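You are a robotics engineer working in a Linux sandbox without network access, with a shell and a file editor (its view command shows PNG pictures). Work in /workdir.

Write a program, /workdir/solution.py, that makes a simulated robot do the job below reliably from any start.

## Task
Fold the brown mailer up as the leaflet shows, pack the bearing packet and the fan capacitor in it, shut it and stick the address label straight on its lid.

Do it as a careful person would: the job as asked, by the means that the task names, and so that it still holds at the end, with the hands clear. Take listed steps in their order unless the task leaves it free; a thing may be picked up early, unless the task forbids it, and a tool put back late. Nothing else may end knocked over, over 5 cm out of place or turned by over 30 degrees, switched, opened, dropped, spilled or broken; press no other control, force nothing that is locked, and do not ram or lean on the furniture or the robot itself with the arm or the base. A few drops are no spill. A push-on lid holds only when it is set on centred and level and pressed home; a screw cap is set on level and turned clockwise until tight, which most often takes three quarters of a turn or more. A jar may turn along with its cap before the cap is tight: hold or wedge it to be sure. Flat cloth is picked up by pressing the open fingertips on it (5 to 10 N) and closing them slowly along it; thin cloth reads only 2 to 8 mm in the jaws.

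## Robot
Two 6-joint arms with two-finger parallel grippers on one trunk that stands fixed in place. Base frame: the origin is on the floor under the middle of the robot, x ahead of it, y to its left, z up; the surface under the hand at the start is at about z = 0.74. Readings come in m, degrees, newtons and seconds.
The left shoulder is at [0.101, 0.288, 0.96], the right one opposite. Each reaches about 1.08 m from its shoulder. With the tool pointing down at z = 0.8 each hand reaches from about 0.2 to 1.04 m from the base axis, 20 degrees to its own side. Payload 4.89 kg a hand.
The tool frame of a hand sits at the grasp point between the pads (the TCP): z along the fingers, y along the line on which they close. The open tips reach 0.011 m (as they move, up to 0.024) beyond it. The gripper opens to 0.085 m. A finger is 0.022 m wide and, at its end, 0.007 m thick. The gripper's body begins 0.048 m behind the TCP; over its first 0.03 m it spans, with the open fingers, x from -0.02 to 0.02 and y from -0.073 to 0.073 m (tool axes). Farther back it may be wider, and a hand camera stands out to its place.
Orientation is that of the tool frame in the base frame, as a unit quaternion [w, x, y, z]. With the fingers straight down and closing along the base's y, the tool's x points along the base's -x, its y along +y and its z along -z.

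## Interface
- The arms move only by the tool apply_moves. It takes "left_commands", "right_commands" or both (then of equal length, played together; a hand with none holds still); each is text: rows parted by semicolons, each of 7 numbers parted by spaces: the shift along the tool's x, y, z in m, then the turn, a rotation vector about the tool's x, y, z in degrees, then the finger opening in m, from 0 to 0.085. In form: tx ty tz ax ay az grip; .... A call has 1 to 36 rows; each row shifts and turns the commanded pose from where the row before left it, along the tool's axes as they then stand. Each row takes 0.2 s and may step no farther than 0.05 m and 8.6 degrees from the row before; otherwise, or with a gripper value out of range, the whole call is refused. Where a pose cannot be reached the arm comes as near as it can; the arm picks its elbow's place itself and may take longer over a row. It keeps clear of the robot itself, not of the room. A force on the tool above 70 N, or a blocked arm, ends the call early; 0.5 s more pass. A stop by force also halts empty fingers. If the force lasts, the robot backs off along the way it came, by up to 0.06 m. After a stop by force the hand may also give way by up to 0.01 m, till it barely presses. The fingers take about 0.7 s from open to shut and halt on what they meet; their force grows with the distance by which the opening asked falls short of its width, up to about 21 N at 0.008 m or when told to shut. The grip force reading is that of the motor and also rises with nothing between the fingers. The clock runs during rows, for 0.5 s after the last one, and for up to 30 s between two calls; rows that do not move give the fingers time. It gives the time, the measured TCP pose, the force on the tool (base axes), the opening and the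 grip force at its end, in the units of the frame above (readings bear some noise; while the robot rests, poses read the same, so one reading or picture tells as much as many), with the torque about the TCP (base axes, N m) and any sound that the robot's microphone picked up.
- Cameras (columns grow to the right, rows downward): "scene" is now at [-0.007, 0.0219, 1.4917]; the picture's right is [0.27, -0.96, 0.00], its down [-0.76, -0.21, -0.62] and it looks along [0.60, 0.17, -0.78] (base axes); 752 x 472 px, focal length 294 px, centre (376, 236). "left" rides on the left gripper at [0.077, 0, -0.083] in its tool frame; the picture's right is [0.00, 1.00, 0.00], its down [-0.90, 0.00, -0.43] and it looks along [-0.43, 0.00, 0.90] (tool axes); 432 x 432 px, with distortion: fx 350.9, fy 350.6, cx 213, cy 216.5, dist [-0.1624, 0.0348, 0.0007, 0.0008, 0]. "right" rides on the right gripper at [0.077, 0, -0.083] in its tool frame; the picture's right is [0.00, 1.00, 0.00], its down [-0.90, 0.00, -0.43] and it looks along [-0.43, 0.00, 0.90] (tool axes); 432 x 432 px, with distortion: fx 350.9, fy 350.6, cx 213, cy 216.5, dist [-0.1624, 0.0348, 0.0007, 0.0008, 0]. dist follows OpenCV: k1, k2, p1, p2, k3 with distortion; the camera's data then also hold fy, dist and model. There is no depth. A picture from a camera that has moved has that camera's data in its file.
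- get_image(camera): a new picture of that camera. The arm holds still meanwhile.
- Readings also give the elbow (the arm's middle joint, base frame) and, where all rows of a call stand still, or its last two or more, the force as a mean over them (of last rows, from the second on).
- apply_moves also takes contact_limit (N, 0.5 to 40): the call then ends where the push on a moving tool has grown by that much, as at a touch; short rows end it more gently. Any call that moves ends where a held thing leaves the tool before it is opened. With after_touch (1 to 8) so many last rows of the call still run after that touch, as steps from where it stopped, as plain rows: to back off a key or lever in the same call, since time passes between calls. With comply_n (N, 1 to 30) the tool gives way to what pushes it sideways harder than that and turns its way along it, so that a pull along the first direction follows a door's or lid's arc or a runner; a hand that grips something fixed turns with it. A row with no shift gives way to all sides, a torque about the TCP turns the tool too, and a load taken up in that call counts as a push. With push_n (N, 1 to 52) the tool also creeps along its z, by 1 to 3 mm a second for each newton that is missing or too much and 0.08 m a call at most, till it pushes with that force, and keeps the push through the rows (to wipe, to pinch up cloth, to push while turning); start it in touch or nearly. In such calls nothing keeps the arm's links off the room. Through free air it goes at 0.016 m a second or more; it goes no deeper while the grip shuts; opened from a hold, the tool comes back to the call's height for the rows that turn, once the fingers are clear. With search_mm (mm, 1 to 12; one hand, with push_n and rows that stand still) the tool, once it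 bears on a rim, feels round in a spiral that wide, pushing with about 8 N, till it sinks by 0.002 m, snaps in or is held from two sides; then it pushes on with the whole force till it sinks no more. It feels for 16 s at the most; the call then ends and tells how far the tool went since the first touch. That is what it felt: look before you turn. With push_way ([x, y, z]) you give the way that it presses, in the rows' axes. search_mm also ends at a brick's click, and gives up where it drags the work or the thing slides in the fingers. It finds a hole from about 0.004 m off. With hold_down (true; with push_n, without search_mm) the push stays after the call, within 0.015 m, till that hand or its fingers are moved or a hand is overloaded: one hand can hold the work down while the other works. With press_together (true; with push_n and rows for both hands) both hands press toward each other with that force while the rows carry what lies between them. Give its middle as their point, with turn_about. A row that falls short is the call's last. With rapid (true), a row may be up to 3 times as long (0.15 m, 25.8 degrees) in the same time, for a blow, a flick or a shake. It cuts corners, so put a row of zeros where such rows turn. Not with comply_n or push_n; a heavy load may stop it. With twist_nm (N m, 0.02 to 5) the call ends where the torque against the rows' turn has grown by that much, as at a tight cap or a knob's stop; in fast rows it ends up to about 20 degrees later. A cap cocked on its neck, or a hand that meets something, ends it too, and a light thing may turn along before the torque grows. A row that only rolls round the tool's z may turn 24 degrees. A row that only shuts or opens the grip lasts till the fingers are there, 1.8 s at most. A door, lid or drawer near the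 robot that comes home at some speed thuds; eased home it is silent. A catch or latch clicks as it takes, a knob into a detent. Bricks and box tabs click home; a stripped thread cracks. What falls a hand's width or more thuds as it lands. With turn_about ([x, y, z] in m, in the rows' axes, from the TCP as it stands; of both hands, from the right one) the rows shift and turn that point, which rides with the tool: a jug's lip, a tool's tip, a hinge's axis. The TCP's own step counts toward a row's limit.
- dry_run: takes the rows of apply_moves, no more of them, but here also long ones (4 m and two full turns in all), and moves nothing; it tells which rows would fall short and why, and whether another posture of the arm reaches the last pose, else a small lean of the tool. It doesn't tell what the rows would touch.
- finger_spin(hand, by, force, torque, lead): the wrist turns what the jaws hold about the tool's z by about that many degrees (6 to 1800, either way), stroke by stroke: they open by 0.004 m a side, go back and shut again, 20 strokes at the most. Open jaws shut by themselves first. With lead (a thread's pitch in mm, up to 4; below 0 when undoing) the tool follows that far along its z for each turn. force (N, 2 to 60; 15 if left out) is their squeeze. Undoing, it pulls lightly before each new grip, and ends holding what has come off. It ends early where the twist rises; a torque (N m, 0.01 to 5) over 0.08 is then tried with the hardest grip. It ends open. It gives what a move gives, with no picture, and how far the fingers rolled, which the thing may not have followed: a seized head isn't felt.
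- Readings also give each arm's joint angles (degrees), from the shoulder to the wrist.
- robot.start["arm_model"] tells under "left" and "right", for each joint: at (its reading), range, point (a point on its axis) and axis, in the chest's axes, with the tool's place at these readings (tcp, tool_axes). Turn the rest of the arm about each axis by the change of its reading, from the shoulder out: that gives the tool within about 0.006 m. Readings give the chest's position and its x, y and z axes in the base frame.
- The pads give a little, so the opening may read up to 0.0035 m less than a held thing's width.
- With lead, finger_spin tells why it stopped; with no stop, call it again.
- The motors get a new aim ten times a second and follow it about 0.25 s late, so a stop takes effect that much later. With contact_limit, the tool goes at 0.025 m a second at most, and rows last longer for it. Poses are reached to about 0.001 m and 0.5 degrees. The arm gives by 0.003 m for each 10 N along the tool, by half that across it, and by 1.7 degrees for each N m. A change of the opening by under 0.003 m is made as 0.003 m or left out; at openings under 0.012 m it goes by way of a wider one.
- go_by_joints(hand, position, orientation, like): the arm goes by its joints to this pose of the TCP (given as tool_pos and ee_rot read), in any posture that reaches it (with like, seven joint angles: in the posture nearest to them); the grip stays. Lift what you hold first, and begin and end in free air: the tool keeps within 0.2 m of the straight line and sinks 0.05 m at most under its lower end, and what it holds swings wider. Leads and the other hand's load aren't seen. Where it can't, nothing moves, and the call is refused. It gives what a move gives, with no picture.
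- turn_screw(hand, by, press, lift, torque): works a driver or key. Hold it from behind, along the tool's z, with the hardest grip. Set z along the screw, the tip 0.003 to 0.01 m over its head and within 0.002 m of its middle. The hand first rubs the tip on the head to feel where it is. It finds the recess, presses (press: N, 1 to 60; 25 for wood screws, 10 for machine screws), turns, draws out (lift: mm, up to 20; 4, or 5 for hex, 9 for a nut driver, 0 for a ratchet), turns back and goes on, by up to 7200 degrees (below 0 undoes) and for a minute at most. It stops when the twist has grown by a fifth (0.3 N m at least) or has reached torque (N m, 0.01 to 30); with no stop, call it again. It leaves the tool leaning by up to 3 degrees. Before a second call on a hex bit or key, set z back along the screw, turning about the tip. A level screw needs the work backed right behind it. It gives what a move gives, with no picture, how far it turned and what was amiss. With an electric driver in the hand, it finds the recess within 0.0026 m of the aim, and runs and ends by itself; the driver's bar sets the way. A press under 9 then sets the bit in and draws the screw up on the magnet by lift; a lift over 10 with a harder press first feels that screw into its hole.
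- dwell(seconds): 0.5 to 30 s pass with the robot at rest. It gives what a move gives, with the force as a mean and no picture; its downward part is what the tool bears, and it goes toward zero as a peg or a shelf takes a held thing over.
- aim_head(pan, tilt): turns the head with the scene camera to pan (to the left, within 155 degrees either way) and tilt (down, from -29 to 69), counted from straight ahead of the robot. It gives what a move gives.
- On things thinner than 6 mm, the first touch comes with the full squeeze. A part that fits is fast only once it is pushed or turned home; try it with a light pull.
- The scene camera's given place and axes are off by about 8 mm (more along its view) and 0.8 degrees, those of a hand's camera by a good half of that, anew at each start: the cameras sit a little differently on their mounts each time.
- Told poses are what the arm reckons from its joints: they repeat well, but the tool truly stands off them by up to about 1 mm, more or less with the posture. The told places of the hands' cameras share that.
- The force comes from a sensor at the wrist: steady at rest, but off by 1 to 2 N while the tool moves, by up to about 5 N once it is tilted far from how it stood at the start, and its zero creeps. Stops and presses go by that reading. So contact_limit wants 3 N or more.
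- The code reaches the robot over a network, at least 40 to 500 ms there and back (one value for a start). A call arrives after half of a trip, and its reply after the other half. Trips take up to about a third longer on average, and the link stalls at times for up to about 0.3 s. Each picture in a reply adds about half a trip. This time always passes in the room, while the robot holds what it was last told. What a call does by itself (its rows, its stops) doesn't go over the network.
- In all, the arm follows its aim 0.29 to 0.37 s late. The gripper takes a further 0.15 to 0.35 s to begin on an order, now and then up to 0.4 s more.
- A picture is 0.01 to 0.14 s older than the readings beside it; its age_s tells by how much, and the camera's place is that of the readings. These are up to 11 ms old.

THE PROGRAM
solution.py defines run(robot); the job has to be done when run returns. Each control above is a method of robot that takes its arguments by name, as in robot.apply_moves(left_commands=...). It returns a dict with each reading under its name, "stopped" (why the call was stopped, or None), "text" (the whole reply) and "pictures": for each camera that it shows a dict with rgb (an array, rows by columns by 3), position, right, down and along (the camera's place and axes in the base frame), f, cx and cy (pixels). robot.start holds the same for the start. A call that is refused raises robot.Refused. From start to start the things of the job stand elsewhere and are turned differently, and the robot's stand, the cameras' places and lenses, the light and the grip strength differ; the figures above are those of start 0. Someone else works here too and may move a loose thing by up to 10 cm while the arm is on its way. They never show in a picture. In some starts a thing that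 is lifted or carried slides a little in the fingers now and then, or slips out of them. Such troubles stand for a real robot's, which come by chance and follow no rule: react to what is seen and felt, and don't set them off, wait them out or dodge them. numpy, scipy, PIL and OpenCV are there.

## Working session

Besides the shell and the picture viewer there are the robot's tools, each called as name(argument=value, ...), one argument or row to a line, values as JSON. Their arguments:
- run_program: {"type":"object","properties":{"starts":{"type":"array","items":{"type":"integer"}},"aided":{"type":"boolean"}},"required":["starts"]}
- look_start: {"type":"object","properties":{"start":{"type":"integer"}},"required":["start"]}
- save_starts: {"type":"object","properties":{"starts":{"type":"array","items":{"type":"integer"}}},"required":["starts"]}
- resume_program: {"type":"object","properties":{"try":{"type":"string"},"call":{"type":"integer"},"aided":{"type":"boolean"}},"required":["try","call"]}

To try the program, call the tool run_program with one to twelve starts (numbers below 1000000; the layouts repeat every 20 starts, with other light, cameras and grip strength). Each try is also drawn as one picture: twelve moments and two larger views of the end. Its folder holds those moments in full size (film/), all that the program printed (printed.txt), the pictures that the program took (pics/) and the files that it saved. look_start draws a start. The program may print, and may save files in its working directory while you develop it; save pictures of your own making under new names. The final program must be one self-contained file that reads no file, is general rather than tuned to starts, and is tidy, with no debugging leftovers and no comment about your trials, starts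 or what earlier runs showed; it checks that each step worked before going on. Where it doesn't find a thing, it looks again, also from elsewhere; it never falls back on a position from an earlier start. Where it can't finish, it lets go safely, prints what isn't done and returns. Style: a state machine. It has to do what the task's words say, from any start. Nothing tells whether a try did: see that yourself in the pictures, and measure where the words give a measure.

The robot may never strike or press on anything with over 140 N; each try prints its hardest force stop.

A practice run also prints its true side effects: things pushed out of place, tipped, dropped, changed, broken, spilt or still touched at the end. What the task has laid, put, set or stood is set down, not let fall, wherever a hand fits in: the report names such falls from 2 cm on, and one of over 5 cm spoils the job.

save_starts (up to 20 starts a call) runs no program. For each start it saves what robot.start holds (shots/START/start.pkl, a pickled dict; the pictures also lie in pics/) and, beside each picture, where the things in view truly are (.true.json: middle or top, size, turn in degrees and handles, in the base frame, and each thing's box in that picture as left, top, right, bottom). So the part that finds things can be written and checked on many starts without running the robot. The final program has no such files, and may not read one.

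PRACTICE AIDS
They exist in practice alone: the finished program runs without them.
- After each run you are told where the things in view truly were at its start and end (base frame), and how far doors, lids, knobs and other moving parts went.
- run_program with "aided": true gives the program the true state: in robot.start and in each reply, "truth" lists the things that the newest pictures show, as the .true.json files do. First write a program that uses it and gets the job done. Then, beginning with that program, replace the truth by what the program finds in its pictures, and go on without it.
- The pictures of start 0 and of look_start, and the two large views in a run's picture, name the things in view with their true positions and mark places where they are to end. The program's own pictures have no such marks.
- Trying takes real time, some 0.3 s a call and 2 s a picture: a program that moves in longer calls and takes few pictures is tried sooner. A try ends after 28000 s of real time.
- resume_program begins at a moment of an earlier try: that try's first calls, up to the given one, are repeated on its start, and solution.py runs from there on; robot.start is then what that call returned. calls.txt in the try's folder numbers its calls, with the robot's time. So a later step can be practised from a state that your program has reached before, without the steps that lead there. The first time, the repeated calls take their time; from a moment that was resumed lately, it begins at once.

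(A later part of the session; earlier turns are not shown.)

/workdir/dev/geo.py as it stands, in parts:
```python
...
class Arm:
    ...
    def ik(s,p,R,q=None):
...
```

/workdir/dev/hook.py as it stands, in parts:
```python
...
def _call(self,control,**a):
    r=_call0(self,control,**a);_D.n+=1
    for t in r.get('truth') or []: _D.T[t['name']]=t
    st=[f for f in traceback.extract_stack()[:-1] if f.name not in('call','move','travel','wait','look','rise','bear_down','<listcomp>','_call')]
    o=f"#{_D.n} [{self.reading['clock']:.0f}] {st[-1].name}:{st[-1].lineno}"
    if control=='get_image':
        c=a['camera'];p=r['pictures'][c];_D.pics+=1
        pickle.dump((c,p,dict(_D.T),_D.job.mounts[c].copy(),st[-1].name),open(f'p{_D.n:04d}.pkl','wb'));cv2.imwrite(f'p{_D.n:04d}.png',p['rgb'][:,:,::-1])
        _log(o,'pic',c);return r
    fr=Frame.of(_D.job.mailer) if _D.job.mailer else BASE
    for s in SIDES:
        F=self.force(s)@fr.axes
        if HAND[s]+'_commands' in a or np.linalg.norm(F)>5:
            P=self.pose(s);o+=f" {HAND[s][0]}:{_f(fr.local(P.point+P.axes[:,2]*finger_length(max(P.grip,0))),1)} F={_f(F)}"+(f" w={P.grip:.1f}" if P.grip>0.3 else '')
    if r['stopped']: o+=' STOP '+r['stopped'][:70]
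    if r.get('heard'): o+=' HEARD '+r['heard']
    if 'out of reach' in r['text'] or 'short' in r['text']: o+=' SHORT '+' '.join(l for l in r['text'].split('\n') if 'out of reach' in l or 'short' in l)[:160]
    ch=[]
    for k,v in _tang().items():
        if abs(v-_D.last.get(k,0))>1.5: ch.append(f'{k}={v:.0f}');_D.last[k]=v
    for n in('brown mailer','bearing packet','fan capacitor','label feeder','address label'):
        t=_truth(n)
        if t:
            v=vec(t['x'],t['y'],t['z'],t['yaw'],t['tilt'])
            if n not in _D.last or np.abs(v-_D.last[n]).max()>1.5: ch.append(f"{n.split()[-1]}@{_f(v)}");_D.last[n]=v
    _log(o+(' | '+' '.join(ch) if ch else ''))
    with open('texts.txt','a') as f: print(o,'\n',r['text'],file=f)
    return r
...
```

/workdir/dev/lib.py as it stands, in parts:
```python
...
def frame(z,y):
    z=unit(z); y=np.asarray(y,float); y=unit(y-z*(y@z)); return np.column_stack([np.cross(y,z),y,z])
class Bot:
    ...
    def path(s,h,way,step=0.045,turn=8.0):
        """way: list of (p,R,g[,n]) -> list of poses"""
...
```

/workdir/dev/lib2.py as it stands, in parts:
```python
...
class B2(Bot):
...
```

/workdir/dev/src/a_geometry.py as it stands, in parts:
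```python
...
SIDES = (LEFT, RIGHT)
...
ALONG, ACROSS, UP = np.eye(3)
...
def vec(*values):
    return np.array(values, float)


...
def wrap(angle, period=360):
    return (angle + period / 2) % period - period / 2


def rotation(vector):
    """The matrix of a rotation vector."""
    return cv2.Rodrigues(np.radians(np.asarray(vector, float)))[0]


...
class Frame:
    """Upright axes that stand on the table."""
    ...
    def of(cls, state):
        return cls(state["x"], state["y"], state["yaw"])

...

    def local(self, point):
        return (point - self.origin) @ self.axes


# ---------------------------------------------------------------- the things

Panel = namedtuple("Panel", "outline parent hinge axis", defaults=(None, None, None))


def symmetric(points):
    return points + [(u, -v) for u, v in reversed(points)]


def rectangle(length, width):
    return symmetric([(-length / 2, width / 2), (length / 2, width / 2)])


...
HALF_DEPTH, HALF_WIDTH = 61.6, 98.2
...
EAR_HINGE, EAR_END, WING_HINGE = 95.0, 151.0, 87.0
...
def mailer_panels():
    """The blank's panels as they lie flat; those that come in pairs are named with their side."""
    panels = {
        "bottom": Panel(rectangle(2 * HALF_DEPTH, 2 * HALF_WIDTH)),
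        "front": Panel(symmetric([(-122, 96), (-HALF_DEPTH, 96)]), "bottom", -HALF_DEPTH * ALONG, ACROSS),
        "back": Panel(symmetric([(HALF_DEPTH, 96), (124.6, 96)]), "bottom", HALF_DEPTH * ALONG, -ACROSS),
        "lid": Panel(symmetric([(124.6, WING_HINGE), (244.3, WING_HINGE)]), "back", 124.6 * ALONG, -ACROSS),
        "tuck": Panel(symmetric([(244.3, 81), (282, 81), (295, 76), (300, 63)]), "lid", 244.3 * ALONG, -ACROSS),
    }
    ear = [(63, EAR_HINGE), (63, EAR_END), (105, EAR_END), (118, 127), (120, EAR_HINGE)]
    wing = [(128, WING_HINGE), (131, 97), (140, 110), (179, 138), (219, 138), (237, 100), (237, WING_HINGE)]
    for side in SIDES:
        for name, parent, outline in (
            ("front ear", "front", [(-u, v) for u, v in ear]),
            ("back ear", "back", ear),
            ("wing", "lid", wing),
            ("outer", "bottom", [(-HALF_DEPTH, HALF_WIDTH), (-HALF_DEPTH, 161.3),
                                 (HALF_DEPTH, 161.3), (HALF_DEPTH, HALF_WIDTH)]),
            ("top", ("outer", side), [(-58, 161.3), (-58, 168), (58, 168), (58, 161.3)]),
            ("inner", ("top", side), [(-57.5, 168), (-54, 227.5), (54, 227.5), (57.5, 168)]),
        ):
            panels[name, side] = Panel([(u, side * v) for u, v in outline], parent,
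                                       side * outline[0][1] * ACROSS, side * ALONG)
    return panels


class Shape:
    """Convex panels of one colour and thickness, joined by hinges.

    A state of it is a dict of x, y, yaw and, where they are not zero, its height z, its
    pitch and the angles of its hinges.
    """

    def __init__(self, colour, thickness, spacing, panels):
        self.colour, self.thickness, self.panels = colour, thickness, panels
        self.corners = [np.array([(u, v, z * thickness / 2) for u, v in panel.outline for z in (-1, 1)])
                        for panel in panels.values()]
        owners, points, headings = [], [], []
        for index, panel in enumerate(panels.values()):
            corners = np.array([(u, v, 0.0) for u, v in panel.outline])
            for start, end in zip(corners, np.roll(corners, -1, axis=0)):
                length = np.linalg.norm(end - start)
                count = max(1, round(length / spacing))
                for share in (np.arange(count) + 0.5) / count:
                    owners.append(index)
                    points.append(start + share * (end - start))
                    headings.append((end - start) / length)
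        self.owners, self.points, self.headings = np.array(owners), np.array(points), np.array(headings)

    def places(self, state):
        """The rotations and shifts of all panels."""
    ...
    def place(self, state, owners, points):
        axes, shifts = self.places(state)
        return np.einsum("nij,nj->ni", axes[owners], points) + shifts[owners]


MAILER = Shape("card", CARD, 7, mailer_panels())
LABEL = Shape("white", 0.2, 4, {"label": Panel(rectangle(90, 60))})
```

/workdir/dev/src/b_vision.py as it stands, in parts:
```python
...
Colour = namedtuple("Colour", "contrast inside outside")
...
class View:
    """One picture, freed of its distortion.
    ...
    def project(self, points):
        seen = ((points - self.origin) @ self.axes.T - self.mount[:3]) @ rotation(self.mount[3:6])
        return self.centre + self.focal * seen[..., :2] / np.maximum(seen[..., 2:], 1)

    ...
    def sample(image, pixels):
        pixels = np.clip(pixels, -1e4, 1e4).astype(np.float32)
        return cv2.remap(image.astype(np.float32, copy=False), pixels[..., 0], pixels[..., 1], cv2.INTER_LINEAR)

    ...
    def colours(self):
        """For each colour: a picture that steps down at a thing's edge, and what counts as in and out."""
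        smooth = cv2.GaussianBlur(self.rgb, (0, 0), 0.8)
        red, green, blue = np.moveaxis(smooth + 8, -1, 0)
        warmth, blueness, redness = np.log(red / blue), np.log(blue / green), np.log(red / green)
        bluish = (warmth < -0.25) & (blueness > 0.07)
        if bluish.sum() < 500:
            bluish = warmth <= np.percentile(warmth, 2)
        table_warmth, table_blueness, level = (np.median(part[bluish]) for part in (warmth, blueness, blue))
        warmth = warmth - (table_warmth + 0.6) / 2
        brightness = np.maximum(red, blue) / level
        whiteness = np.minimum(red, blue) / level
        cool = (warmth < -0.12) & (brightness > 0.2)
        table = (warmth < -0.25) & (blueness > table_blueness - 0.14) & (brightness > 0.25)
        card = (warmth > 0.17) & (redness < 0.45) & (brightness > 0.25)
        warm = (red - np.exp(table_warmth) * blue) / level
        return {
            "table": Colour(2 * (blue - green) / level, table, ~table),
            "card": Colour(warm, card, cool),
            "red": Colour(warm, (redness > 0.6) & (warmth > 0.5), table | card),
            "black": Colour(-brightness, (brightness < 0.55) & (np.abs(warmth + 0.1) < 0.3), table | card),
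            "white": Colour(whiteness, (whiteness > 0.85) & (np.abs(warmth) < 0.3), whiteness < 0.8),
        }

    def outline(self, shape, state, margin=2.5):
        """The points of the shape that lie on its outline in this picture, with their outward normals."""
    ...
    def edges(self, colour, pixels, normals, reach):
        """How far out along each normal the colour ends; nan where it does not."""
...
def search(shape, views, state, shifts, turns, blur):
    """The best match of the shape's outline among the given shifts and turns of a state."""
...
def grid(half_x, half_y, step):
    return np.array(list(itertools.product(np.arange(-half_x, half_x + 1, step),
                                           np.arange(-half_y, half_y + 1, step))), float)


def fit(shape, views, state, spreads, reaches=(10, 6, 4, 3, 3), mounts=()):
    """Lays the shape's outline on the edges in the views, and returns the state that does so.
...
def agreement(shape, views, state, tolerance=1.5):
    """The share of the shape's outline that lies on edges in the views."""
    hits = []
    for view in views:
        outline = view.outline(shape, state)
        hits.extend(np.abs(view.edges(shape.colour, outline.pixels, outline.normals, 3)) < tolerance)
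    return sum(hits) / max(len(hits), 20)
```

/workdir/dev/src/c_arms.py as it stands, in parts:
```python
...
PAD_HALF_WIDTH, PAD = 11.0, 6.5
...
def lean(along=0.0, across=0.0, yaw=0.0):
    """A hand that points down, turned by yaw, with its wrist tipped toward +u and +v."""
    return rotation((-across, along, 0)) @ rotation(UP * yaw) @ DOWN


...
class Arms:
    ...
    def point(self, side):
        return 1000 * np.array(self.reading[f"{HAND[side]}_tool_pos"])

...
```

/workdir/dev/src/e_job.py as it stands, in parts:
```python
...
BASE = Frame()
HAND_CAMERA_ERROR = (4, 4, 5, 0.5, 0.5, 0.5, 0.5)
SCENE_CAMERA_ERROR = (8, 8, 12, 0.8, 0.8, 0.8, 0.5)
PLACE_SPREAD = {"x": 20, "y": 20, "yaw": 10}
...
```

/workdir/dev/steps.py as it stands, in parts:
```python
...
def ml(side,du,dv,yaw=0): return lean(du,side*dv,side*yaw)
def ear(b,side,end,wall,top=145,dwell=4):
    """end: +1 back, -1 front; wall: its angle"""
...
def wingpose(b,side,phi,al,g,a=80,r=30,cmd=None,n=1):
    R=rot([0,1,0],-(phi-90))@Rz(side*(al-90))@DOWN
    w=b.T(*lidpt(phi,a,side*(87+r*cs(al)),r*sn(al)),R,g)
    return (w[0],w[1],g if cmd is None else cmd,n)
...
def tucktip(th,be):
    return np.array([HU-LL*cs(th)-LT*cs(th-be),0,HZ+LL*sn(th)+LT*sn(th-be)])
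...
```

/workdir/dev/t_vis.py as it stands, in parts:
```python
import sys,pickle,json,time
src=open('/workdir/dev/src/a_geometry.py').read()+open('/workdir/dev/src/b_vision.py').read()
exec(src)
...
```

View /workdir/dev/v.png

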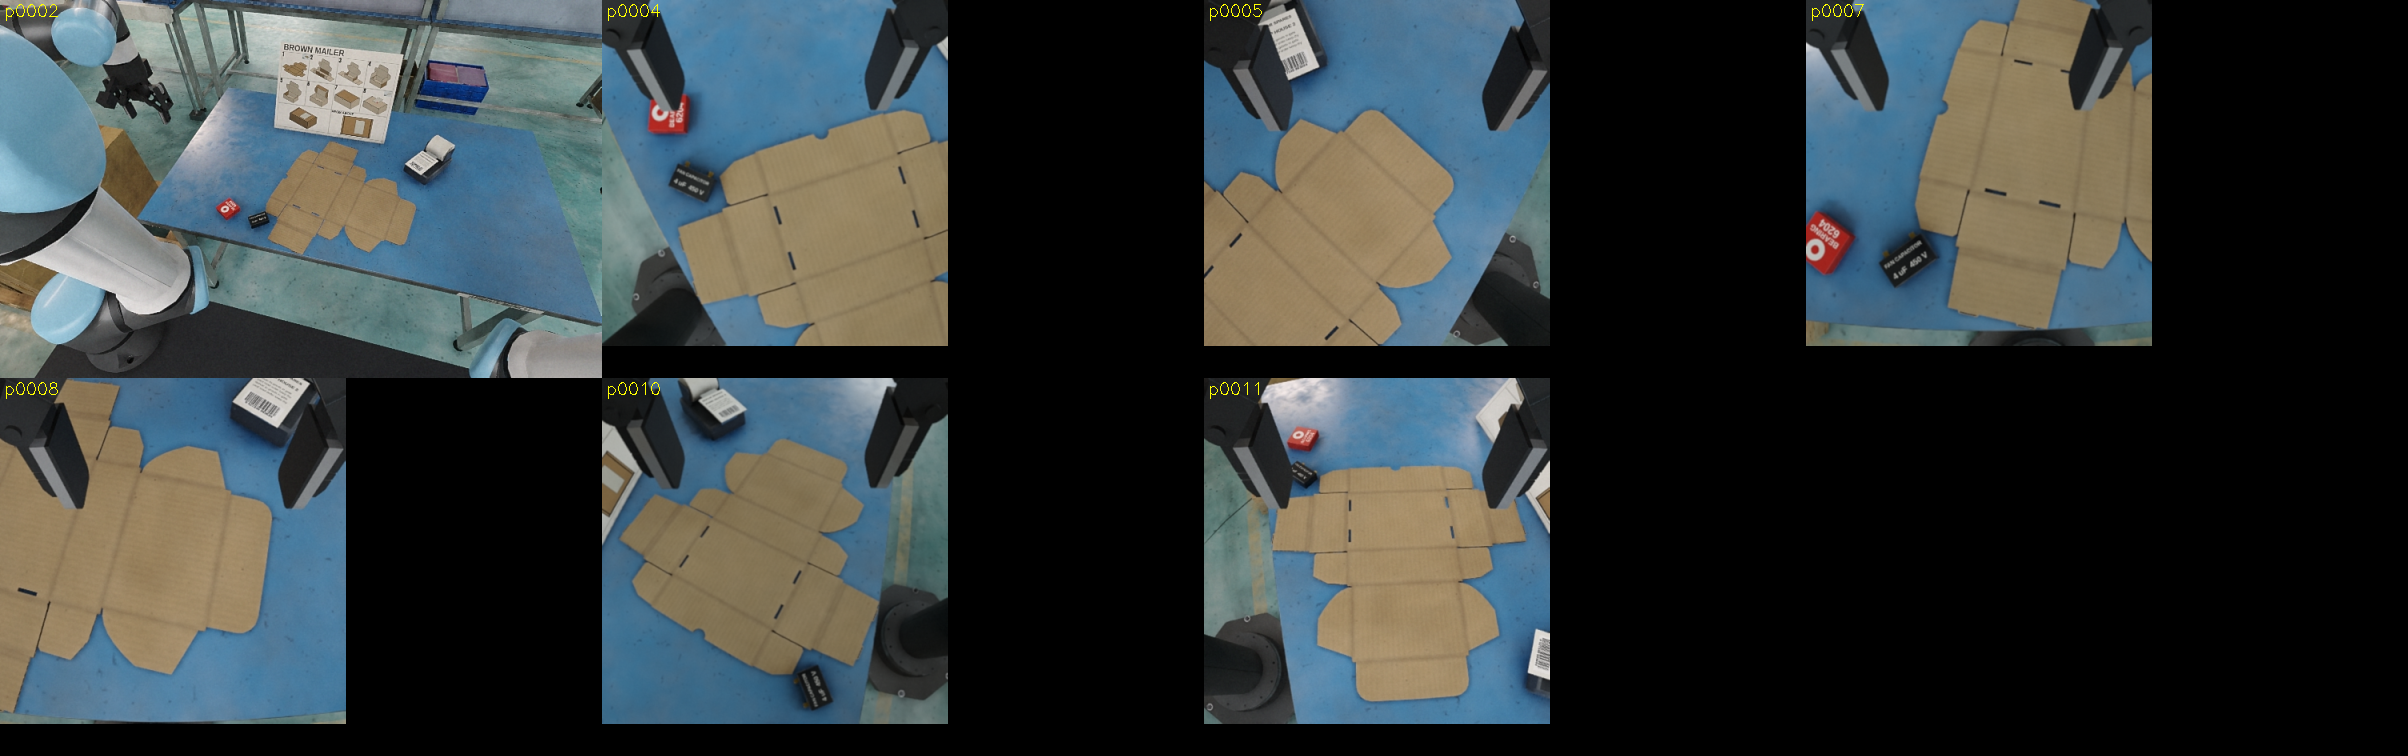

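```bash
cd /workdir; cat > dev/off.py <<'E'
import glob,pickle,sys,time
exec(''.join(open(f).read() for f in sorted(glob.glob('/workdir/dev/src/*.py'))))
np.set_printoptions(precision=1,suppress=True,linewidth=170)
def load(run,pat='p*',mounts=None):
    d=sorted(glob.glob(f'/workdir/runs/{run}*'))[0];out=[]
    for f in sorted(glob.glob(f'{d}/{pat}.pkl')):
        c,p,T,m,fn=pickle.load(open(f,'rb'));v=View(p,m if mounts is None else mounts[c]);v.name,v.T,v.fn,v.file=c,T,fn,f[-9:-4];out.append(v)
    return out
def tr(T,n):
    t=T[n];return dict(x=1000*t['centre'][0],y=1000*t['centre'][1],yaw=t['yaw']+(90 if n=='brown mailer' else 0))
def calib(views,mounts):
    st=search(MAILER,views[:1],{"x":650,"y":0,"yaw":0},grid(300,450,25),np.arange(0,360,10),18)
    st=search(MAILER,views[:1],st,grid(24,24,6),np.arange(-9,10,3),7)
    return fit(MAILER,views,st,PLACE_SPREAD,(30,20,12,8,5,4,3,3),[(m,SCENE_CAMERA_ERROR if c=='scene' else HAND_CAMERA_ERROR) for c,m in mounts.items()])
def fresh(): return {c:np.zeros(7) for c in('scene','left','right')}
def ortho(v,fr,ur,vr,z,res):
    U,V=np.meshgrid(np.arange(ur[1],ur[0],-res),np.arange(vr[1],vr[0],-res),indexing='ij')
    m=v.project(fr.point(np.stack([U,V,0*U+z],-1))).astype(np.float32)
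    return cv2.remap(v.rgb,m[...,0],m[...,1],cv2.INTER_CUBIC).clip(0,255).astype(np.uint8)[:,:,::-1].copy()
def draw(v,shape,st,sc=2,reach=3):
    im=cv2.resize(v.rgb.clip(0,255).astype(np.uint8)[:,:,::-1],None,fx=sc,fy=sc,interpolation=cv2.INTER_CUBIC)
    o=v.outline(shape,st);e=v.edges(shape.colour,o.pixels,o.normals,reach)
    for p,x in zip(o.pixels,e): cv2.circle(im,tuple(int(k) for k in (p+.5)*sc),1,(0,0,255) if np.isnan(x) else (0,255,0) if abs(x)<1.5 else (0,255,255),-1)
    return im if v.name=='scene' else im[::-1,::-1].copy()
def show(ims,cols):
    H=max(i.shape[0] for i in ims);W=max(i.shape[1] for i in ims);out=np.zeros(((len(ims)+cols-1)//cols*H,cols*W,3),np.uint8)
    for k,i in enumerate(ims): out[k//cols*H:k//cols*H+i.shape[0],k%cols*W:k%cols*W+i.shape[1]]=i
    cv2.imwrite('/workdir/dev/v.png',out)
E
cat > /tmp/t.py <<'E'
exec(open('/workdir/dev/off.py').read())
M=fresh();V=load('038',mounts=M);st=calib(V,M);fr=Frame.of(st)
acc={}
for v in V[1:]:
    o=v.outline(MAILER,st);e=v.edges('card',o.pixels,o.normals,5)
    P=MAILER.place(st,o.owners,o.points);mm=np.linalg.norm(P-v.origin,axis=1)/v.focal[0]
    for p,x,k in zip(o.points,e,mm):
        if not np.isnan(x): acc.setdefault((round(p[0]),abs(round(p[1]))),[]).append(x*k)
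print(' '.join(f'{u},{v}:{np.median(x):.1f}' for (u,v),x in sorted(acc.items()) if len(x)>2))
cap=Frame.of(tr(V[0].T,'fan capacitor'));lb=Frame.of(tr(V[0].T,'address label'))
show([ortho(V[1],cap,(-50,50),(-50,50),19,.25),ortho(V[3],cap,(-50,50),(-50,50),19,.25),ortho(V[5],cap,(-50,50),(-50,50),19,.25),
 ortho(V[3],BASE,(320,420),(250,350),0,.25),ortho(V[4],BASE,(320,420),(-150,-50),0,.25),ortho(V[5],BASE,(320,420),(-150,-50),0,.25)],3)
print(V[0].T['fan capacitor'],V[0].T['bearing packet'])
E
python3 /tmp/t.py
```

```text
-122,14:1.1 -122,21:1.2 -122,28:1.1 -122,36:1.1 -122,43:1.2 -122,50:1.1 -122,57:1.1 -122,64:1.2 -122,71:1.2 -122,78:1.2 -122,85:1.2 -122,92:0.9 -120,98:1.2 -119,105:1.3 -119,111:1.1 -119,117:1.1 -118,124:1.0 -116,130:0.6 -113,136:0.6 -110,142:0.4 -107,148:0.3 -102,151:0.5 -94,151:0.6 -88,151:0.5 -80,151:0.4 -74,151:0.3 -66,151:-1.0 -62,158:0.5 -58,165:-0.2 -57,171:0.4 -57,178:0.5 -57,185:0.6 -56,191:0.7 -56,198:0.8 -55,204:0.7 -55,211:0.8 -55,218:1.0 -54,224:1.0 -50,228:-0.4 -43,228:0.6 -36,228:1.5 -29,228:1.8 -22,228:1.7 -14,228:0.0 -7,228:0.2 0,228:0.2 7,228:0.0 14,228:0.1 22,228:1.7 29,228:1.7 36,228:2.1 43,228:1.4 50,228:0.0 54,224:1.6 55,204:1.3 55,211:1.4 55,218:1.5 56,191:1.2 56,198:1.3 57,171:1.2 57,178:1.8 57,185:1.4 58,165:0.8 62,158:1.3 66,151:-1.6 74,151:0.7 80,151:0.7 88,151:0.6 94,151:0.6 102,151:0.6 107,148:2.3 110,142:2.4 113,136:2.3 116,130:2.1 118,124:2.0 119,105:2.3 119,111:2.0 119,117:2.2 120,98:1.8 133,100:1.6 138,107:2.1 143,112:2.5 148,116:3.3 154,120:4.0 160,124:4.0 165,128:3.9 171,132:3.3 176,136:2.6 182,138:2.4 189,138:2.4 196,138:2.3 202,138:2.2 209,138:2.4 216,138:2.3 220,135:0.5 224,128:-0.3 226,122:-1.1 230,116:-1.9 232,110:-2.5 236,103:-3.1 237,90:-0.2 237,97:-2.6 241,87:0.3 244,84:1.1 248,81:1.1 256,81:1.0 263,81:1.1 271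,81:1.0 278,81:0.8 285,80:0.9 292,77:-0.0 296,73:-0.1 299,66:0.9 300,4:0.9 300,10:1.0 300,18:0.9 300,24:0.7 300,32:0.8 300,38:1.0 300,46:0.9 300,52:0.8 300,60:0.9
{'name': 'fan capacitor', 'centre': [0.431, 0.257, 0.749], 'size': [0.056, 0.041, 0.019], 'yaw': -53.0, 'tilt': 0, 'foot_top_z': [0.74, 0.759]} {'name': 'bearing packet', 'centre': [0.444, 0.358, 0.749], 'size': [0.052, 0.052, 0.018], 'yaw': 59.0, 'tilt': 0, 'foot_top_z': [0.74, 0.758]}
```

View /workdir/dev/v.png

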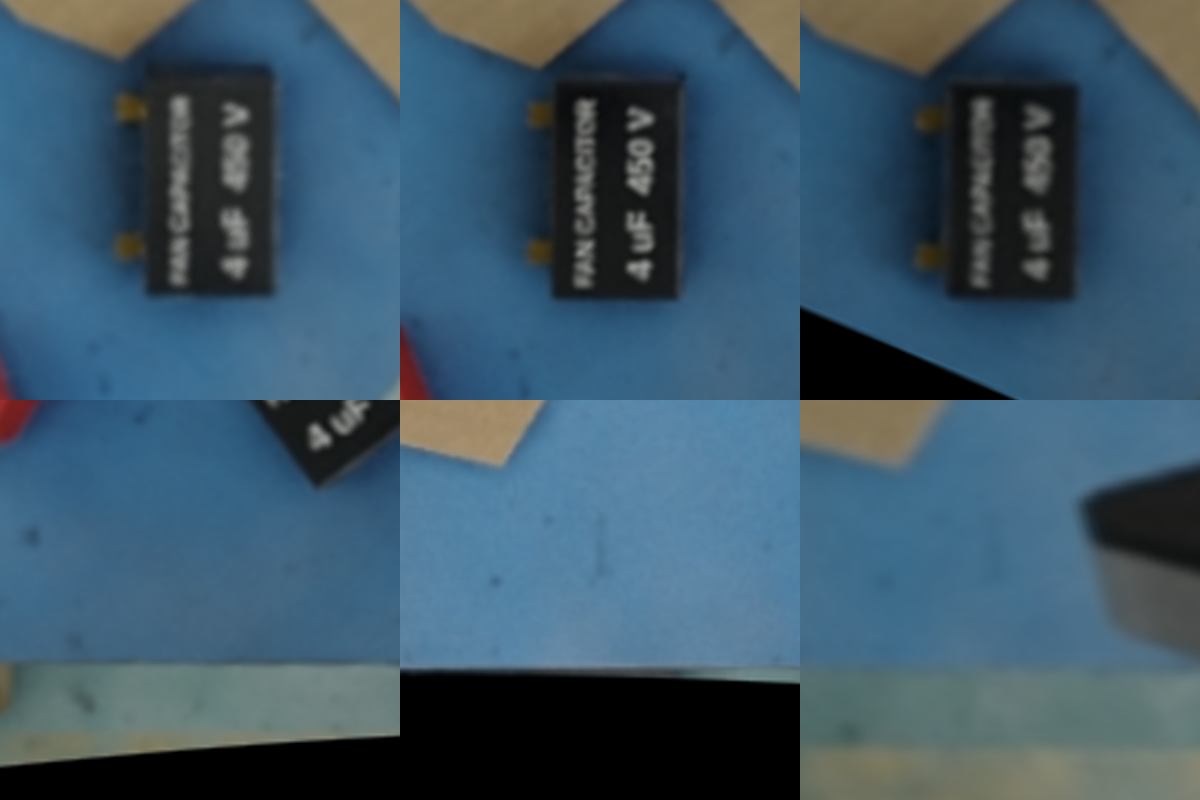

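```bash
cd /workdir; python3 - <<'E'
p='dev/src/a_geometry.py';s=open(p).read()
s=s.replace("ear = [(63, EAR_HINGE), (63, EAR_END), (105, EAR_END), (118, 127), (120, EAR_HINGE)]","ear = [(63, EAR_HINGE), (63, EAR_END), (105, EAR_END), (118, 127), (120.3, EAR_HINGE)]")
s=s.replace("(131, 97), (140, 110), (179, 138), (219, 138), (237, 100), (237, WING_HINGE)]","(130.5, 97), (139, 111), (157, 126.5), (179, 139.5), (218, 139.5), (237, WING_HINGE)]")
s=s.replace('''("back ear", "back", ear),''','''("back ear", "back", ear[:2] + [(u + 1.5, v) for u, v in ear[2:]]),''')
s=s.replace("(-54, 227.5), (54, 227.5)","(-54.4, 227.5), (54.4, 227.5)")
open(p,'w').write(s)
E
cat > /tmp/r.py <<'E'
import sys;sys.path.insert(0,'/workdir/dev')
from geo import *
from steps import *
s=pickle.load(open('/workdir/shots/0/start.pkl','rb'))
A={1:Arm(s,'left'),-1:Arm(s,'right')}
print(A[1].pt.round(3).tolist(),A[1].rg.tolist(),A[1].m['tcp'])
class F(B2):
    def __init__(s,x,y,yaw=0): s.C=np.array([x,y,.74]);s.RM=Rz(yaw)
def ok(side,w):
    q,e,m=A[side].ik(w[0],w[1]);return (q,e,m)
def table(name,f,xs,ys,yaw=0):
    print(name,'rows x, cols y',ys)
    for x in xs:
        o=f'{x:.2f} '
        for y in ys:
            b=F(x,y,yaw);r=[ok(sd,w) for sd,w in f(b)]
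            bad=any(e>1e-3 for q,e,m in r);m=min(m for q,e,m in r);el=min(abs(q[2]) for q,e,m in r);w5=min(min(abs(q[4]),180-abs(q[4])) for q,e,m in r)
            o+='     --     ' if bad else f' m{m:3.0f}e{el:3.0f}w{w5:2.0f}'
        print(o)
ys=[-.15,-.1,-.05,0,.05,.1,.15,.2,.25];xs=[.5,.55,.6,.65,.7]
table('tuck right',lambda b:[(-1,b.T(*tucktip(54,0),lean(62,0),.04,off=(-51,0,-16)))],xs,ys)
table('tuck right lean50',lambda b:[(-1,b.T(*tucktip(54,0),lean(50,0),.04,off=(-51,0,-16)))],xs,ys)
table('backstop left',lambda b:[(1,b.T(80,0,54,lean(25,45)))],xs,ys)
table('wings',lambda b:[(sd,wingpose(b,sd,p,al,.003)) for sd in(1,-1) for p,al in((89,3),(89,95),(145,91))],xs,ys)
xs=[.375,.45,.52,.585]
table('back',lambda b:[(1,b.T(185,108,30,lean(0,65,70))),(1,b.T(60,108,130,lean(0,65,0))),(1,b.T(-10,108,110,lean(0,65,-35))),(1,b.T(20,0,30,lean(10,10,-110))),(-1,b.T(-5,-150,3,lean(0,-30,90)))],xs,ys)
table('ears',lambda b:[(sd,b.T(112,sd*190,25,ml(sd,10,45,30))) for sd in(1,-1)]+[(sd,b.T(6,sd*40,3,ml(sd,-8,12,-90))) for sd in(1,-1)]+[(sd,b.T(0,sd*80,100,ml(sd,0,0))) for sd in(1,-1)],xs,ys)
E
python3 /tmp/r.py
```

```text
[[0.06, 0.42, 0.0], [0.102, 0.288, 0.0], [0.026, 0.402, 0.423], [0.365, 0.509, 0.258], [0.403, 0.388, 0.258], [0.498, 0.418, 0.158]] [[-170.0, 170.0], [-95.0, 112.0], [2.0, 164.0], [-66.0, 273.0], [-170.0, 170.0], [-175.0, 175.0]] [0.4983, 0.4178, 0.0161]
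tuck right rows x, cols y [-0.15, -0.1, -0.05, 0, 0.05, 0.1, 0.15, 0.2, 0.25]
0.50  m 75e 77w79 m 71e 73w75 m 65e 67w72 m 58e 60w68 m 50e 52w65 m 40e 42w63 m 25e 27w60     --          --     
0.55  m 65e 67w80 m 60e 62w76 m 54e 56w73 m 46e 48w70 m 36e 38w67 m 21e 23w64     --          --          --     
0.60  m 53e 55w80 m 47e 49w77 m 39e 41w74 m 29e 31w71 m 10e 12w68     --          --          --          --     
0.65  m 37e 39w81 m 28e 30w78 m 15e 17w75     --          --          --          --          --          --     
0.70  m  1e  3w82     --          --          --          --          --          --          --          --     
tuck right lean50 rows x, cols y [-0.15, -0.1, -0.05, 0, 0.05, 0.1, 0.15, 0.2, 0.25]
0.50  m 78e 86w80 m 79e 81w76 m 74e 76w73 m 68e 70w70 m 61e 63w68 m 52e 54w65 m 42e 44w63 m 27e 29w61     --     
0.55  m 75e 77w81 m 70e 72w77 m 65e 67w74 m 58e 60w72 m 50e 52w69 m 40e 42w67 m 26e 28w65     --          --     
0.60  m 64e 66w81 m 59e 61w78 m 53e 55w75 m 46e 48w73 m 36e 38w70 m 21e 23w68     --          --          --     
0.65  m 52e 54w82 m 46e 48w79 m 38e 40w76 m 28e 30w74 m  9e 11w71     --          --          --          --     
0.70  m 35e 37w82 m 27e 29w80 m 13e 15w77     --          --          --          --          --          --     
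backstop left rows x, cols y [-0.15, -0.1, -0.05, 0, 0.05, 0.1, 0.15, 0.2, 0.25]
0.50  m 62e 81w39 m 65e 86w40 m 68e 90w41 m 70e 93w43 m 68e 96w44 m 66e 98w47 m 65e 99w49 m 65e 99w52 m 66e 98w55
0.55  m 58e 71w39 m 61e 76w40 m 63e 80w41 m 66e 84w43 m 67e 86w45 m 69e 88w47 m 70e 89w49 m 70e 89w52 m 70e 89w54
0.60  m 52e 59w40 m 55e 65w41 m 58e 69w42 m 60e 73w43 m 62e 76w45 m 63e 77w47 m 64e 78w49 m 65e 79w51 m 65e 78w54
0.65  m 43e 45w40 m 49e 51w41 m 52e 57w42 m 54e 61w43 m 56e 63w45 m 58e 65w47 m 58e 66w49 m 59e 67w51 m 59e 66w53
0.70  m 20e 22w40 m 31e 33w41 m 38e 40w42 m 43e 45w43 m 47e 49w45 m 49e 51w47 m 50e 52w49 m 51e 53w51 m 50e 52w53
wings rows x, cols y [-0.15, -0.1, -0.05, 0, 0.05, 0.1, 0.15, 0.2, 0.25]
0.50  m 11e 85w49 m 16e 92w52 m 21e 98w55 m 28e102w59 m 21e 98w55 m 16e 92w52 m 10e 85w49 m  6e 78w47 m  2e 69w46
0.55  m 17e 78w52 m 21e 84w55 m 27e 90w58 m 32e 95w63 m 27e 90w58 m 21e 84w55 m 17e 78w52 m 13e 70w50 m  9e 61w48
0.60  m 23e 69w55 m 28e 76w58 m 32e 81w61 m 38e 86w65 m 32e 81w61 m 28e 76w58 m 23e 69w55 m 20e 61w53 m 17e 51w51
0.65  m 30e 58w57 m 34e 66w60 m 39e 72w64 m 44e 77w68 m 39e 72w64 m 34e 66w60 m 30e 58w57 m 27e 49w55 m 25e 38w53
0.70  m 38e 45w60 m 41e 54w63 m 45e 61w66 m 50e 66w70 m 45e 60w66 m 41e 54w63 m 37e 45w60 m 32e 34w57 m 12e 14w55
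back rows x, cols y [-0.15, -0.1, -0.05, 0, 0.05, 0.1, 0.15, 0.2, 0.25]
0.38  m 10e 98w27 m 10e105w25 m 11e112w25 m 11e118w26 m 13e123w28 m 15e121w31 m 18e119w34 m 21e117w38 m 25e113w42
0.45  m 22e 88w26 m 22e 96w25 m 23e102w25 m 22e108w26 m 23e110w27 m 25e109w30 m 28e107w32 m 31e105w35 m 35e101w38
0.52  m 33e 78w26 m 33e 86w25 m 34e 92w25 m 33e 97w26 m 34e 98w27 m 36e 97w29 m 38e 95w31 m 41e 92w34 m 45e 89w36
0.58  m 43e 67w26 m 43e 75w25 m 44e 81w25 m 43e 84w25 m 44e 85w27 m 46e 84w28 m 48e 82w30 m 51e 79w32 m 54e 76w35
ears rows x, cols y [-0.15, -0.1, -0.05, 0, 0.05, 0.1, 0.15, 0.2, 0.25]
0.38  m 13e107w44 m 18e114w45 m 23e120w47 m 29e126w49 m 23e120w47 m 18e114w45 m 13e107w44 m  9e 99w44 m  7e 91w44
0.45  m 24e 99w44 m 28e106w45 m 32e112w46 m 37e116w48 m 32e112w46 m 27e106w45 m 24e 99w44 m 21e 91w44 m 18e 83w44
0.52  m 34e 90w44 m 37e 97w45 m 42e103w46 m 46e103w48 m 41e103w46 m 37e 97w45 m 34e 90w44 m 31e 83w44 m 29e 74w44
0.58  m 44e 81w44 m 47e 88w45 m 51e 91w46 m 56e 91w47 m 51e 90w46 m 47e 88w45 m 44e 81w44 m 41e 73w44 m 40e 64w44
```

```bash
cd /workdir; python3 - <<'E'
p='dev/src/a_geometry.py';s=open(p).read()
s=s.replace('''    pitch and the angles of its hinges.
    """

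    def __init__(self, colour, thickness, spacing, panels):''','''    pitch and the angles of its hinges. Of each panel, the first `sides` edges are looked for.
    """

    def __init__(self, colour, thickness, spacing, panels, sides=None):''')
s=s.replace("for start, end in zip(corners, np.roll(corners, -1, axis=0)):","for start, end in zip(corners[:sides], np.roll(corners, -1, axis=0)):")
s+='''TABLE_EDGE = Shape("table", 0.0, 8, {"top": Panel([(0, -450), (0, 450), (200, 450), (200, -450)])}, sides=1)

# A good is gripped across its length, which lies along its u. Its footprint takes in the
# capacitor's terminals on either side. `berth` is its place in the box, and `lean` how far
# the wrist tips toward the lid (or away from it) to reach that place.
Good = namedtuple("Good", "shape length footprint period berth lean")
GOODS = {
    "bearing packet": Good(Shape("red", 18, 4, {"body": Panel(rectangle(52, 52))}),
                           52, rectangle(52, 52), 90, (29, 22), -18),
    "fan capacitor": Good(Shape("black", 19, 4, {"body": Panel(rectangle(55, 32))}),
                          55, rectangle(55, 50), 180, (-26, -22), 0),
}
'''
s=s.replace('''    def local(self, point):
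        return (point - self.origin) @ self.axes
''','''    def local(self, point):
        return (point - self.origin) @ self.axes

    def state(self, u=0.0, v=0.0, yaw=0.0):
        """The place in the base frame of a thing that lies at u, v and is turned by yaw in this frame."""
        x, y, _ = self.point((u, v, 0))
        return {"x": x, "y": y, "yaw": wrap(self.yaw + yaw)}

    def place_of(self, state):
        """The inverse of `state`."""
        return vec(*self.local(Frame.of(state).origin)[:2], wrap(state["yaw"] - self.yaw))
''')
open(p,'w').write(s)
p='dev/src/b_vision.py';s=open(p).read()
s=s.replace('''"table": Colour(2 * (blue - green) / level, table, ~table),''','''"table": Colour(2 * (blue - green) / level, table, ~card & (blueness < table_blueness - 0.07)),''')
open(p,'w').write(s)
E
cat > dev/src/d_plan.py <<'E'


# ---------------------------------------------------------------- planning on the table

OVERHANG_DEPTH = 25.0
BALANCE = 55.0
CORNER = vec(HALF_DEPTH + PAD_HALF_WIDTH + 1.5, EAR_END + PAD + 1.5, 0)

# Two fingertips in opposite inner corners of the blank cage it. `corners` holds the left
# and the right hand's corner, `easy` the blank's yaw at which the hands stand side by side.
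Cage = namedtuple("Cage", "corners easy")
CAGES = [Cage({side: CORNER * (side * along, side * across, 0) for side in SIDES}, easy)
         for along, across, easy in ((-1, 1, -25), (1, 1, 25), (1, -1, 155), (-1, -1, 205))]
PUSH = Cage({side: CORNER * (1, side, 0) for side in SIDES}, 0)


class Site:
    """The table from above, in axes that lie on its front edge, with what stands on it."""

    CELL = 4.0
    LOW, HIGH = vec(-300, -900), vec(800, 900)

    def __init__(self, frame, views, goods):
        self.frame, self.goods = frame, goods
        u, v = np.meshgrid(*(np.arange(low, high, self.CELL) for low, high in zip(self.LOW, self.HIGH)), indexing="ij")
        points = frame.point(np.stack([u, v, 0 * u], axis=-1))
        free = u < 20
        for view in views:
            free |= view.sample(view.colours["table"].inside | view.colours["card"].inside, view.project(points)) > 0.5
        for state in goods.values():
            free |= np.linalg.norm(points - Frame.of(state).origin, axis=-1) < 60
        self.standing = cv2.morphologyEx((~free).astype(np.uint8), cv2.MORPH_OPEN, np.ones((5, 5), np.uint8))

    def cells(self, places):
        return ((places[..., :2] - self.LOW) / self.CELL)[..., ::-1]

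    def room(self, standing=True, goods=()):
        """A function that tells how far places are from the standing things and the named goods."""
        taken = self.standing * np.uint8(standing)
        for name in goods:
            corners = Frame.of(self.goods[name]).point([(u, v, 0) for u, v in GOODS[name].footprint])
            cv2.fillConvexPoly(taken, np.round(16 * self.cells(self.frame.local(corners))).astype(np.int32), 1, shift=4)
        distance = np.minimum(self.CELL * cv2.distanceTransform(1 - taken, cv2.DIST_L2, 5), 500)
        return lambda places: View.sample(distance, self.cells(places))


def folding_room(site, goods, across):
    """How much room is to spare for the hands if the blank is folded at these places along the edge."""
    def least(room, *zones):
        zone = np.vstack([grid(length / 2, width, 10) + (length / 2, 0) for length, width in zones])
        return room(zone + np.column_stack([0 * across, across])[:, None]).min(axis=1)

    return np.minimum(least(site.room(), (220, 340), (340, 150)),
                      least(site.room(False, goods), (300, 240), (340, 150)))


def plan_slide(site, mailer, goods, shoulders):
    """The strokes that bring the blank before the edge, lid away from it, past the named goods.

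    Each stroke is a cage and a list of the blank's states. None if there is no way.
    """
    step, turn, regrip = 12.0, 6.0, 400.0
    start = site.frame.place_of(Frame.of(mailer).state(BALANCE))
    u = start[0] + step * np.arange(min(0, np.ceil((45 - start[0]) / step)), max(1, (330 - start[0]) / step))
    v = start[1] + step * np.arange(-35, 36)
    yaws = start[2] + np.arange(0, 360, turn)
    middles = np.stack(np.meshgrid(u, v, indexing="ij"), axis=-1).reshape(-1, 1, 2)
    first = np.linalg.norm(middles[:, 0] - start[:2], axis=1).argmin()

    def placed(points, yaw):
        return middles + ((points - BALANCE * ALONG) @ rotation(UP * yaw).T)[:, :2]

    anything, standing = site.room(True, goods), site.room()
    gaps = np.array([anything(placed(MAILER.points[::3], yaw)).min(axis=1) for yaw in yaws])
    blank_cost = np.where(gaps >= min(10, gaps[0, first] - 1), 1 + (np.maximum(35 - gaps, 0) / 10) ** 2, np.inf)
    costs = np.full((len(CAGES), *gaps.shape), np.inf)
    for (index, cage), (layer, yaw) in itertools.product(enumerate(CAGES), enumerate(yaws)):
        if abs(wrap(yaw - cage.easy)) <= 74:
            fingers = placed(np.array([cage.corners[side] for side in SIDES]), yaw)
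            stretch = np.linalg.norm(fingers - [site.frame.local(shoulders[side])[:2] for side in SIDES], axis=-1)
            fits = (fingers[..., 0] > 6) & (anything(fingers) > 20) & (standing(fingers) > 65) & (stretch < 880)
            crowding = (np.maximum(110 - standing(fingers).min(axis=1), 0) / 20) ** 2
            costs[index, layer] = np.where(fits.all(axis=1), blank_cost[layer] + crowding, np.inf)
    costs = costs.reshape(len(CAGES), len(yaws), len(u), len(v))
    costs[:, :, [0, -1]] = np.where(np.isclose(u[[0, -1], None], start[0]), costs[:, :, [0, -1]], np.inf)

    nodes = np.arange(costs.size).reshape(costs.shape)
    usable = np.flatnonzero(np.isfinite(costs))
    where = np.array(np.unravel_index(usable, costs.shape))
    moves = [((0, *move), np.linalg.norm(move * vec(20, step, step)), 0)
             for move in itertools.product((-1, 0, 1), repeat=3) if any(move)]
    moves += [((change, 0, 0, 0), 0, regrip) for change in range(1, len(CAGES))]
    links = []
    for move, length, extra in moves:
        targets = np.ravel_multi_index(where + np.array(move)[:, None], costs.shape, ("wrap", "wrap", "clip", "clip"))
        keep = np.isfinite(costs.flat[targets])
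        links.append((usable[keep], targets[keep], length * costs.flat[targets[keep]] + extra))
    sources, targets, weights = (np.concatenate(column) for column in zip(*links))
    graph = coo_matrix((weights, (sources, targets)), shape=(costs.size, costs.size)).tocsr()
    totals, before, _ = dijkstra(graph, indices=nodes.reshape(len(CAGES), len(yaws), -1)[:, 0, first],
                                 return_predecessors=True, min_only=True)

    base_y = site.frame.point(np.column_stack([0 * v, v, 0 * v]))[:, 1]
    spare = folding_room(site, goods, v)
    place_cost = np.where((spare > 8) & (np.abs(base_y - 40) < 160),
                          ((base_y - 20) / 4) ** 2 + 20 * np.maximum(30 - spare, 0), np.inf)
    staged = (np.abs(wrap(yaws)) <= turn / 2)[:, None, None] & (np.abs(u - 160) <= 20)[:, None]
    totals = np.where(staged, totals.reshape(costs.shape) + place_cost, np.inf)
    if not np.isfinite(totals.min()):
        return None
    path = [totals.argmin()]
    while before[path[-1]] >= 0:
        path.append(before[path[-1]])
    strokes = []
    for index, group in itertools.groupby(zip(*np.unravel_index(path[::-1], costs.shape)), key=lambda node: node[0]):
        states = [Frame.of(site.frame.state(u[row], v[column], yaws[layer])).state(-BALANCE)
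                  for _, layer, row, column in group]
        strokes.append((CAGES[index], states))
    return strokes
E
cat > /tmp/t.py <<'E'
exec(open('/workdir/dev/off.py').read())
import json
ims=[]
for i in range(20):
    s=pickle.load(open(f'/workdir/shots/{i}/start.pkl','rb'))
    T={t['name']:t for t in json.load(open(f'/workdir/shots/{i}/pics/000_scene.true.json'))['things']}
    M=fresh();v=View(s['pictures']['scene'],M['scene']);v.name='scene'
    m=tr(T,'brown mailer');fit(MAILER,[v],m,{},(20,12,8,5,3,3),[(M['scene'],SCENE_CAMERA_ERROR)])
    t0=time.time()
    e=search(TABLE_EDGE,[v],dict(x=480,y=m['y'],yaw=0),grid(220,0,4),np.arange(-15,16,1),8)
    e=fit(TABLE_EDGE,[v],e,dict(x=20,yaw=5));fr=Frame.of(e)
    o=f"{i} edge {e['x']:.0f} {e['yaw']:.1f} {agreement(TABLE_EDGE,[v],e):.2f}"
    G={}
    for n,g in GOODS.items():
        st=search(g.shape,[v],fr.state(270),grid(260,650,8),np.arange(0,g.period,15),6)
        st=fit(g.shape,[v],st,PLACE_SPREAD,(5,4,3,3));t=tr(T,n);G[n]=t
        o+=f" | {st['x']-t['x']:.0f},{st['y']-t['y']:.0f},{wrap(st['yaw']-t['yaw'],g.period):.0f} {agreement(g.shape,[v],st):.2f}"
    st=search(LABEL,[v],{**fr.state(270),'z':70},grid(260,650,8),np.arange(0,180,12),6)
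    st=fit(LABEL,[v],st,PLACE_SPREAD,(5,4,3,3));t=tr(T,'address label')
    o+=f" | {st['x']-t['x']:.0f},{st['y']-t['y']:.0f},{wrap(st['yaw']-t['yaw']-90,180):.0f} {agreement(LABEL,[v],st):.2f} {time.time()-t0:.1f}s"
    print(o)
E
python3 /tmp/t.py
```

```text
0 edge 301 -13.1 0.05 | -2,-3,8 0.53 | -208,75,84 0.45 | -3,6,1 0.99 2.5s
1 edge 450 -0.3 1.00 | 2,-0,-0 0.75 | 1,1,-4 0.73 | -4,3,-1 0.89 2.4s
2 edge 351 -0.3 0.97 | 3,-1,-1 0.75 | 283,-468,-53 0.34 | -5,2,-1 0.86 2.4s
3 edge 452 -0.2 1.00 | 1,-2,-1 0.67 | -37,-655,82 0.27 | -1,2,-1 0.99 2.5s
4 edge 551 -0.1 0.87 | 2,-1,-1 0.68 | 166,-596,43 0.14 | -5,1,-0 0.73 2.6s
5 edge 501 0.1 0.99 | 0,-2,4 0.67 | -80,-579,-48 0.48 | -2,2,-0 0.89 2.5s
6 edge 267 -12.4 0.04 | 1,-2,-1 0.67 | -226,-23,-81 0.52 | -2,5,0 0.88 2.6s
7 edge 550 0.5 0.72 | -4,0,-0 0.79 | 259,142,-6 0.47 | 0,2,-1 0.81 2.6s
8 edge 500 -0.1 0.79 | -26,9,12 0.35 | -37,-526,-46 0.42 | -5,-1,-1 0.80 2.5s
9 edge 551 -0.1 0.81 | 1,0,3 0.69 | 76,49,14 0.42 | -3,2,-0 0.85 2.4s
10 edge 551 0.3 0.83 | -1,-2,-0 0.89 | 97,-733,-80 0.75 | 122,277,-26 0.50 2.4s
11 edge 452 0.4 0.92 | -0,-2,-5 0.83 | -4,-1,-1 0.95 | -2,3,-1 0.88 2.3s
12 edge 400 0.3 0.83 | -1,0,3 0.76 | -15,-681,63 0.45 | -1,-0,1 0.86 2.4s
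13 edge 501 0.2 0.73 | -1,-1,1 0.79 | 207,139,66 0.23 | -0,1,-1 0.91 2.3s
14 edge 450 -0.1 0.58 | -1,-1,-1 0.88 | 245,216,54 0.61 | -5,1,-0 0.84 2.4s
15 edge 501 -0.0 0.74 | 0,-3,0 0.71 | 26,-638,-25 0.50 | -3,2,0 0.86 2.4s
16 edge 551 -0.3 0.65 | 2,-2,-0 0.77 | 212,170,-6 0.57 | -4,-0,1 0.77 2.4s
17 edge 402 -0.3 0.88 | 2,-3,0 0.43 | 297,-581,59 0.33 | -5,2,-1 0.95 2.5s
18 edge 451 -0.1 0.86 | 2,-1,-2 0.63 | 153,-577,-38 0.05 | -5,1,-1 0.61 2.6s
19 edge 451 0.2 0.69 | -2,-0,-0 0.60 | 3,-1,1 0.93 | -1,4,-0 0.88 2.4s
```

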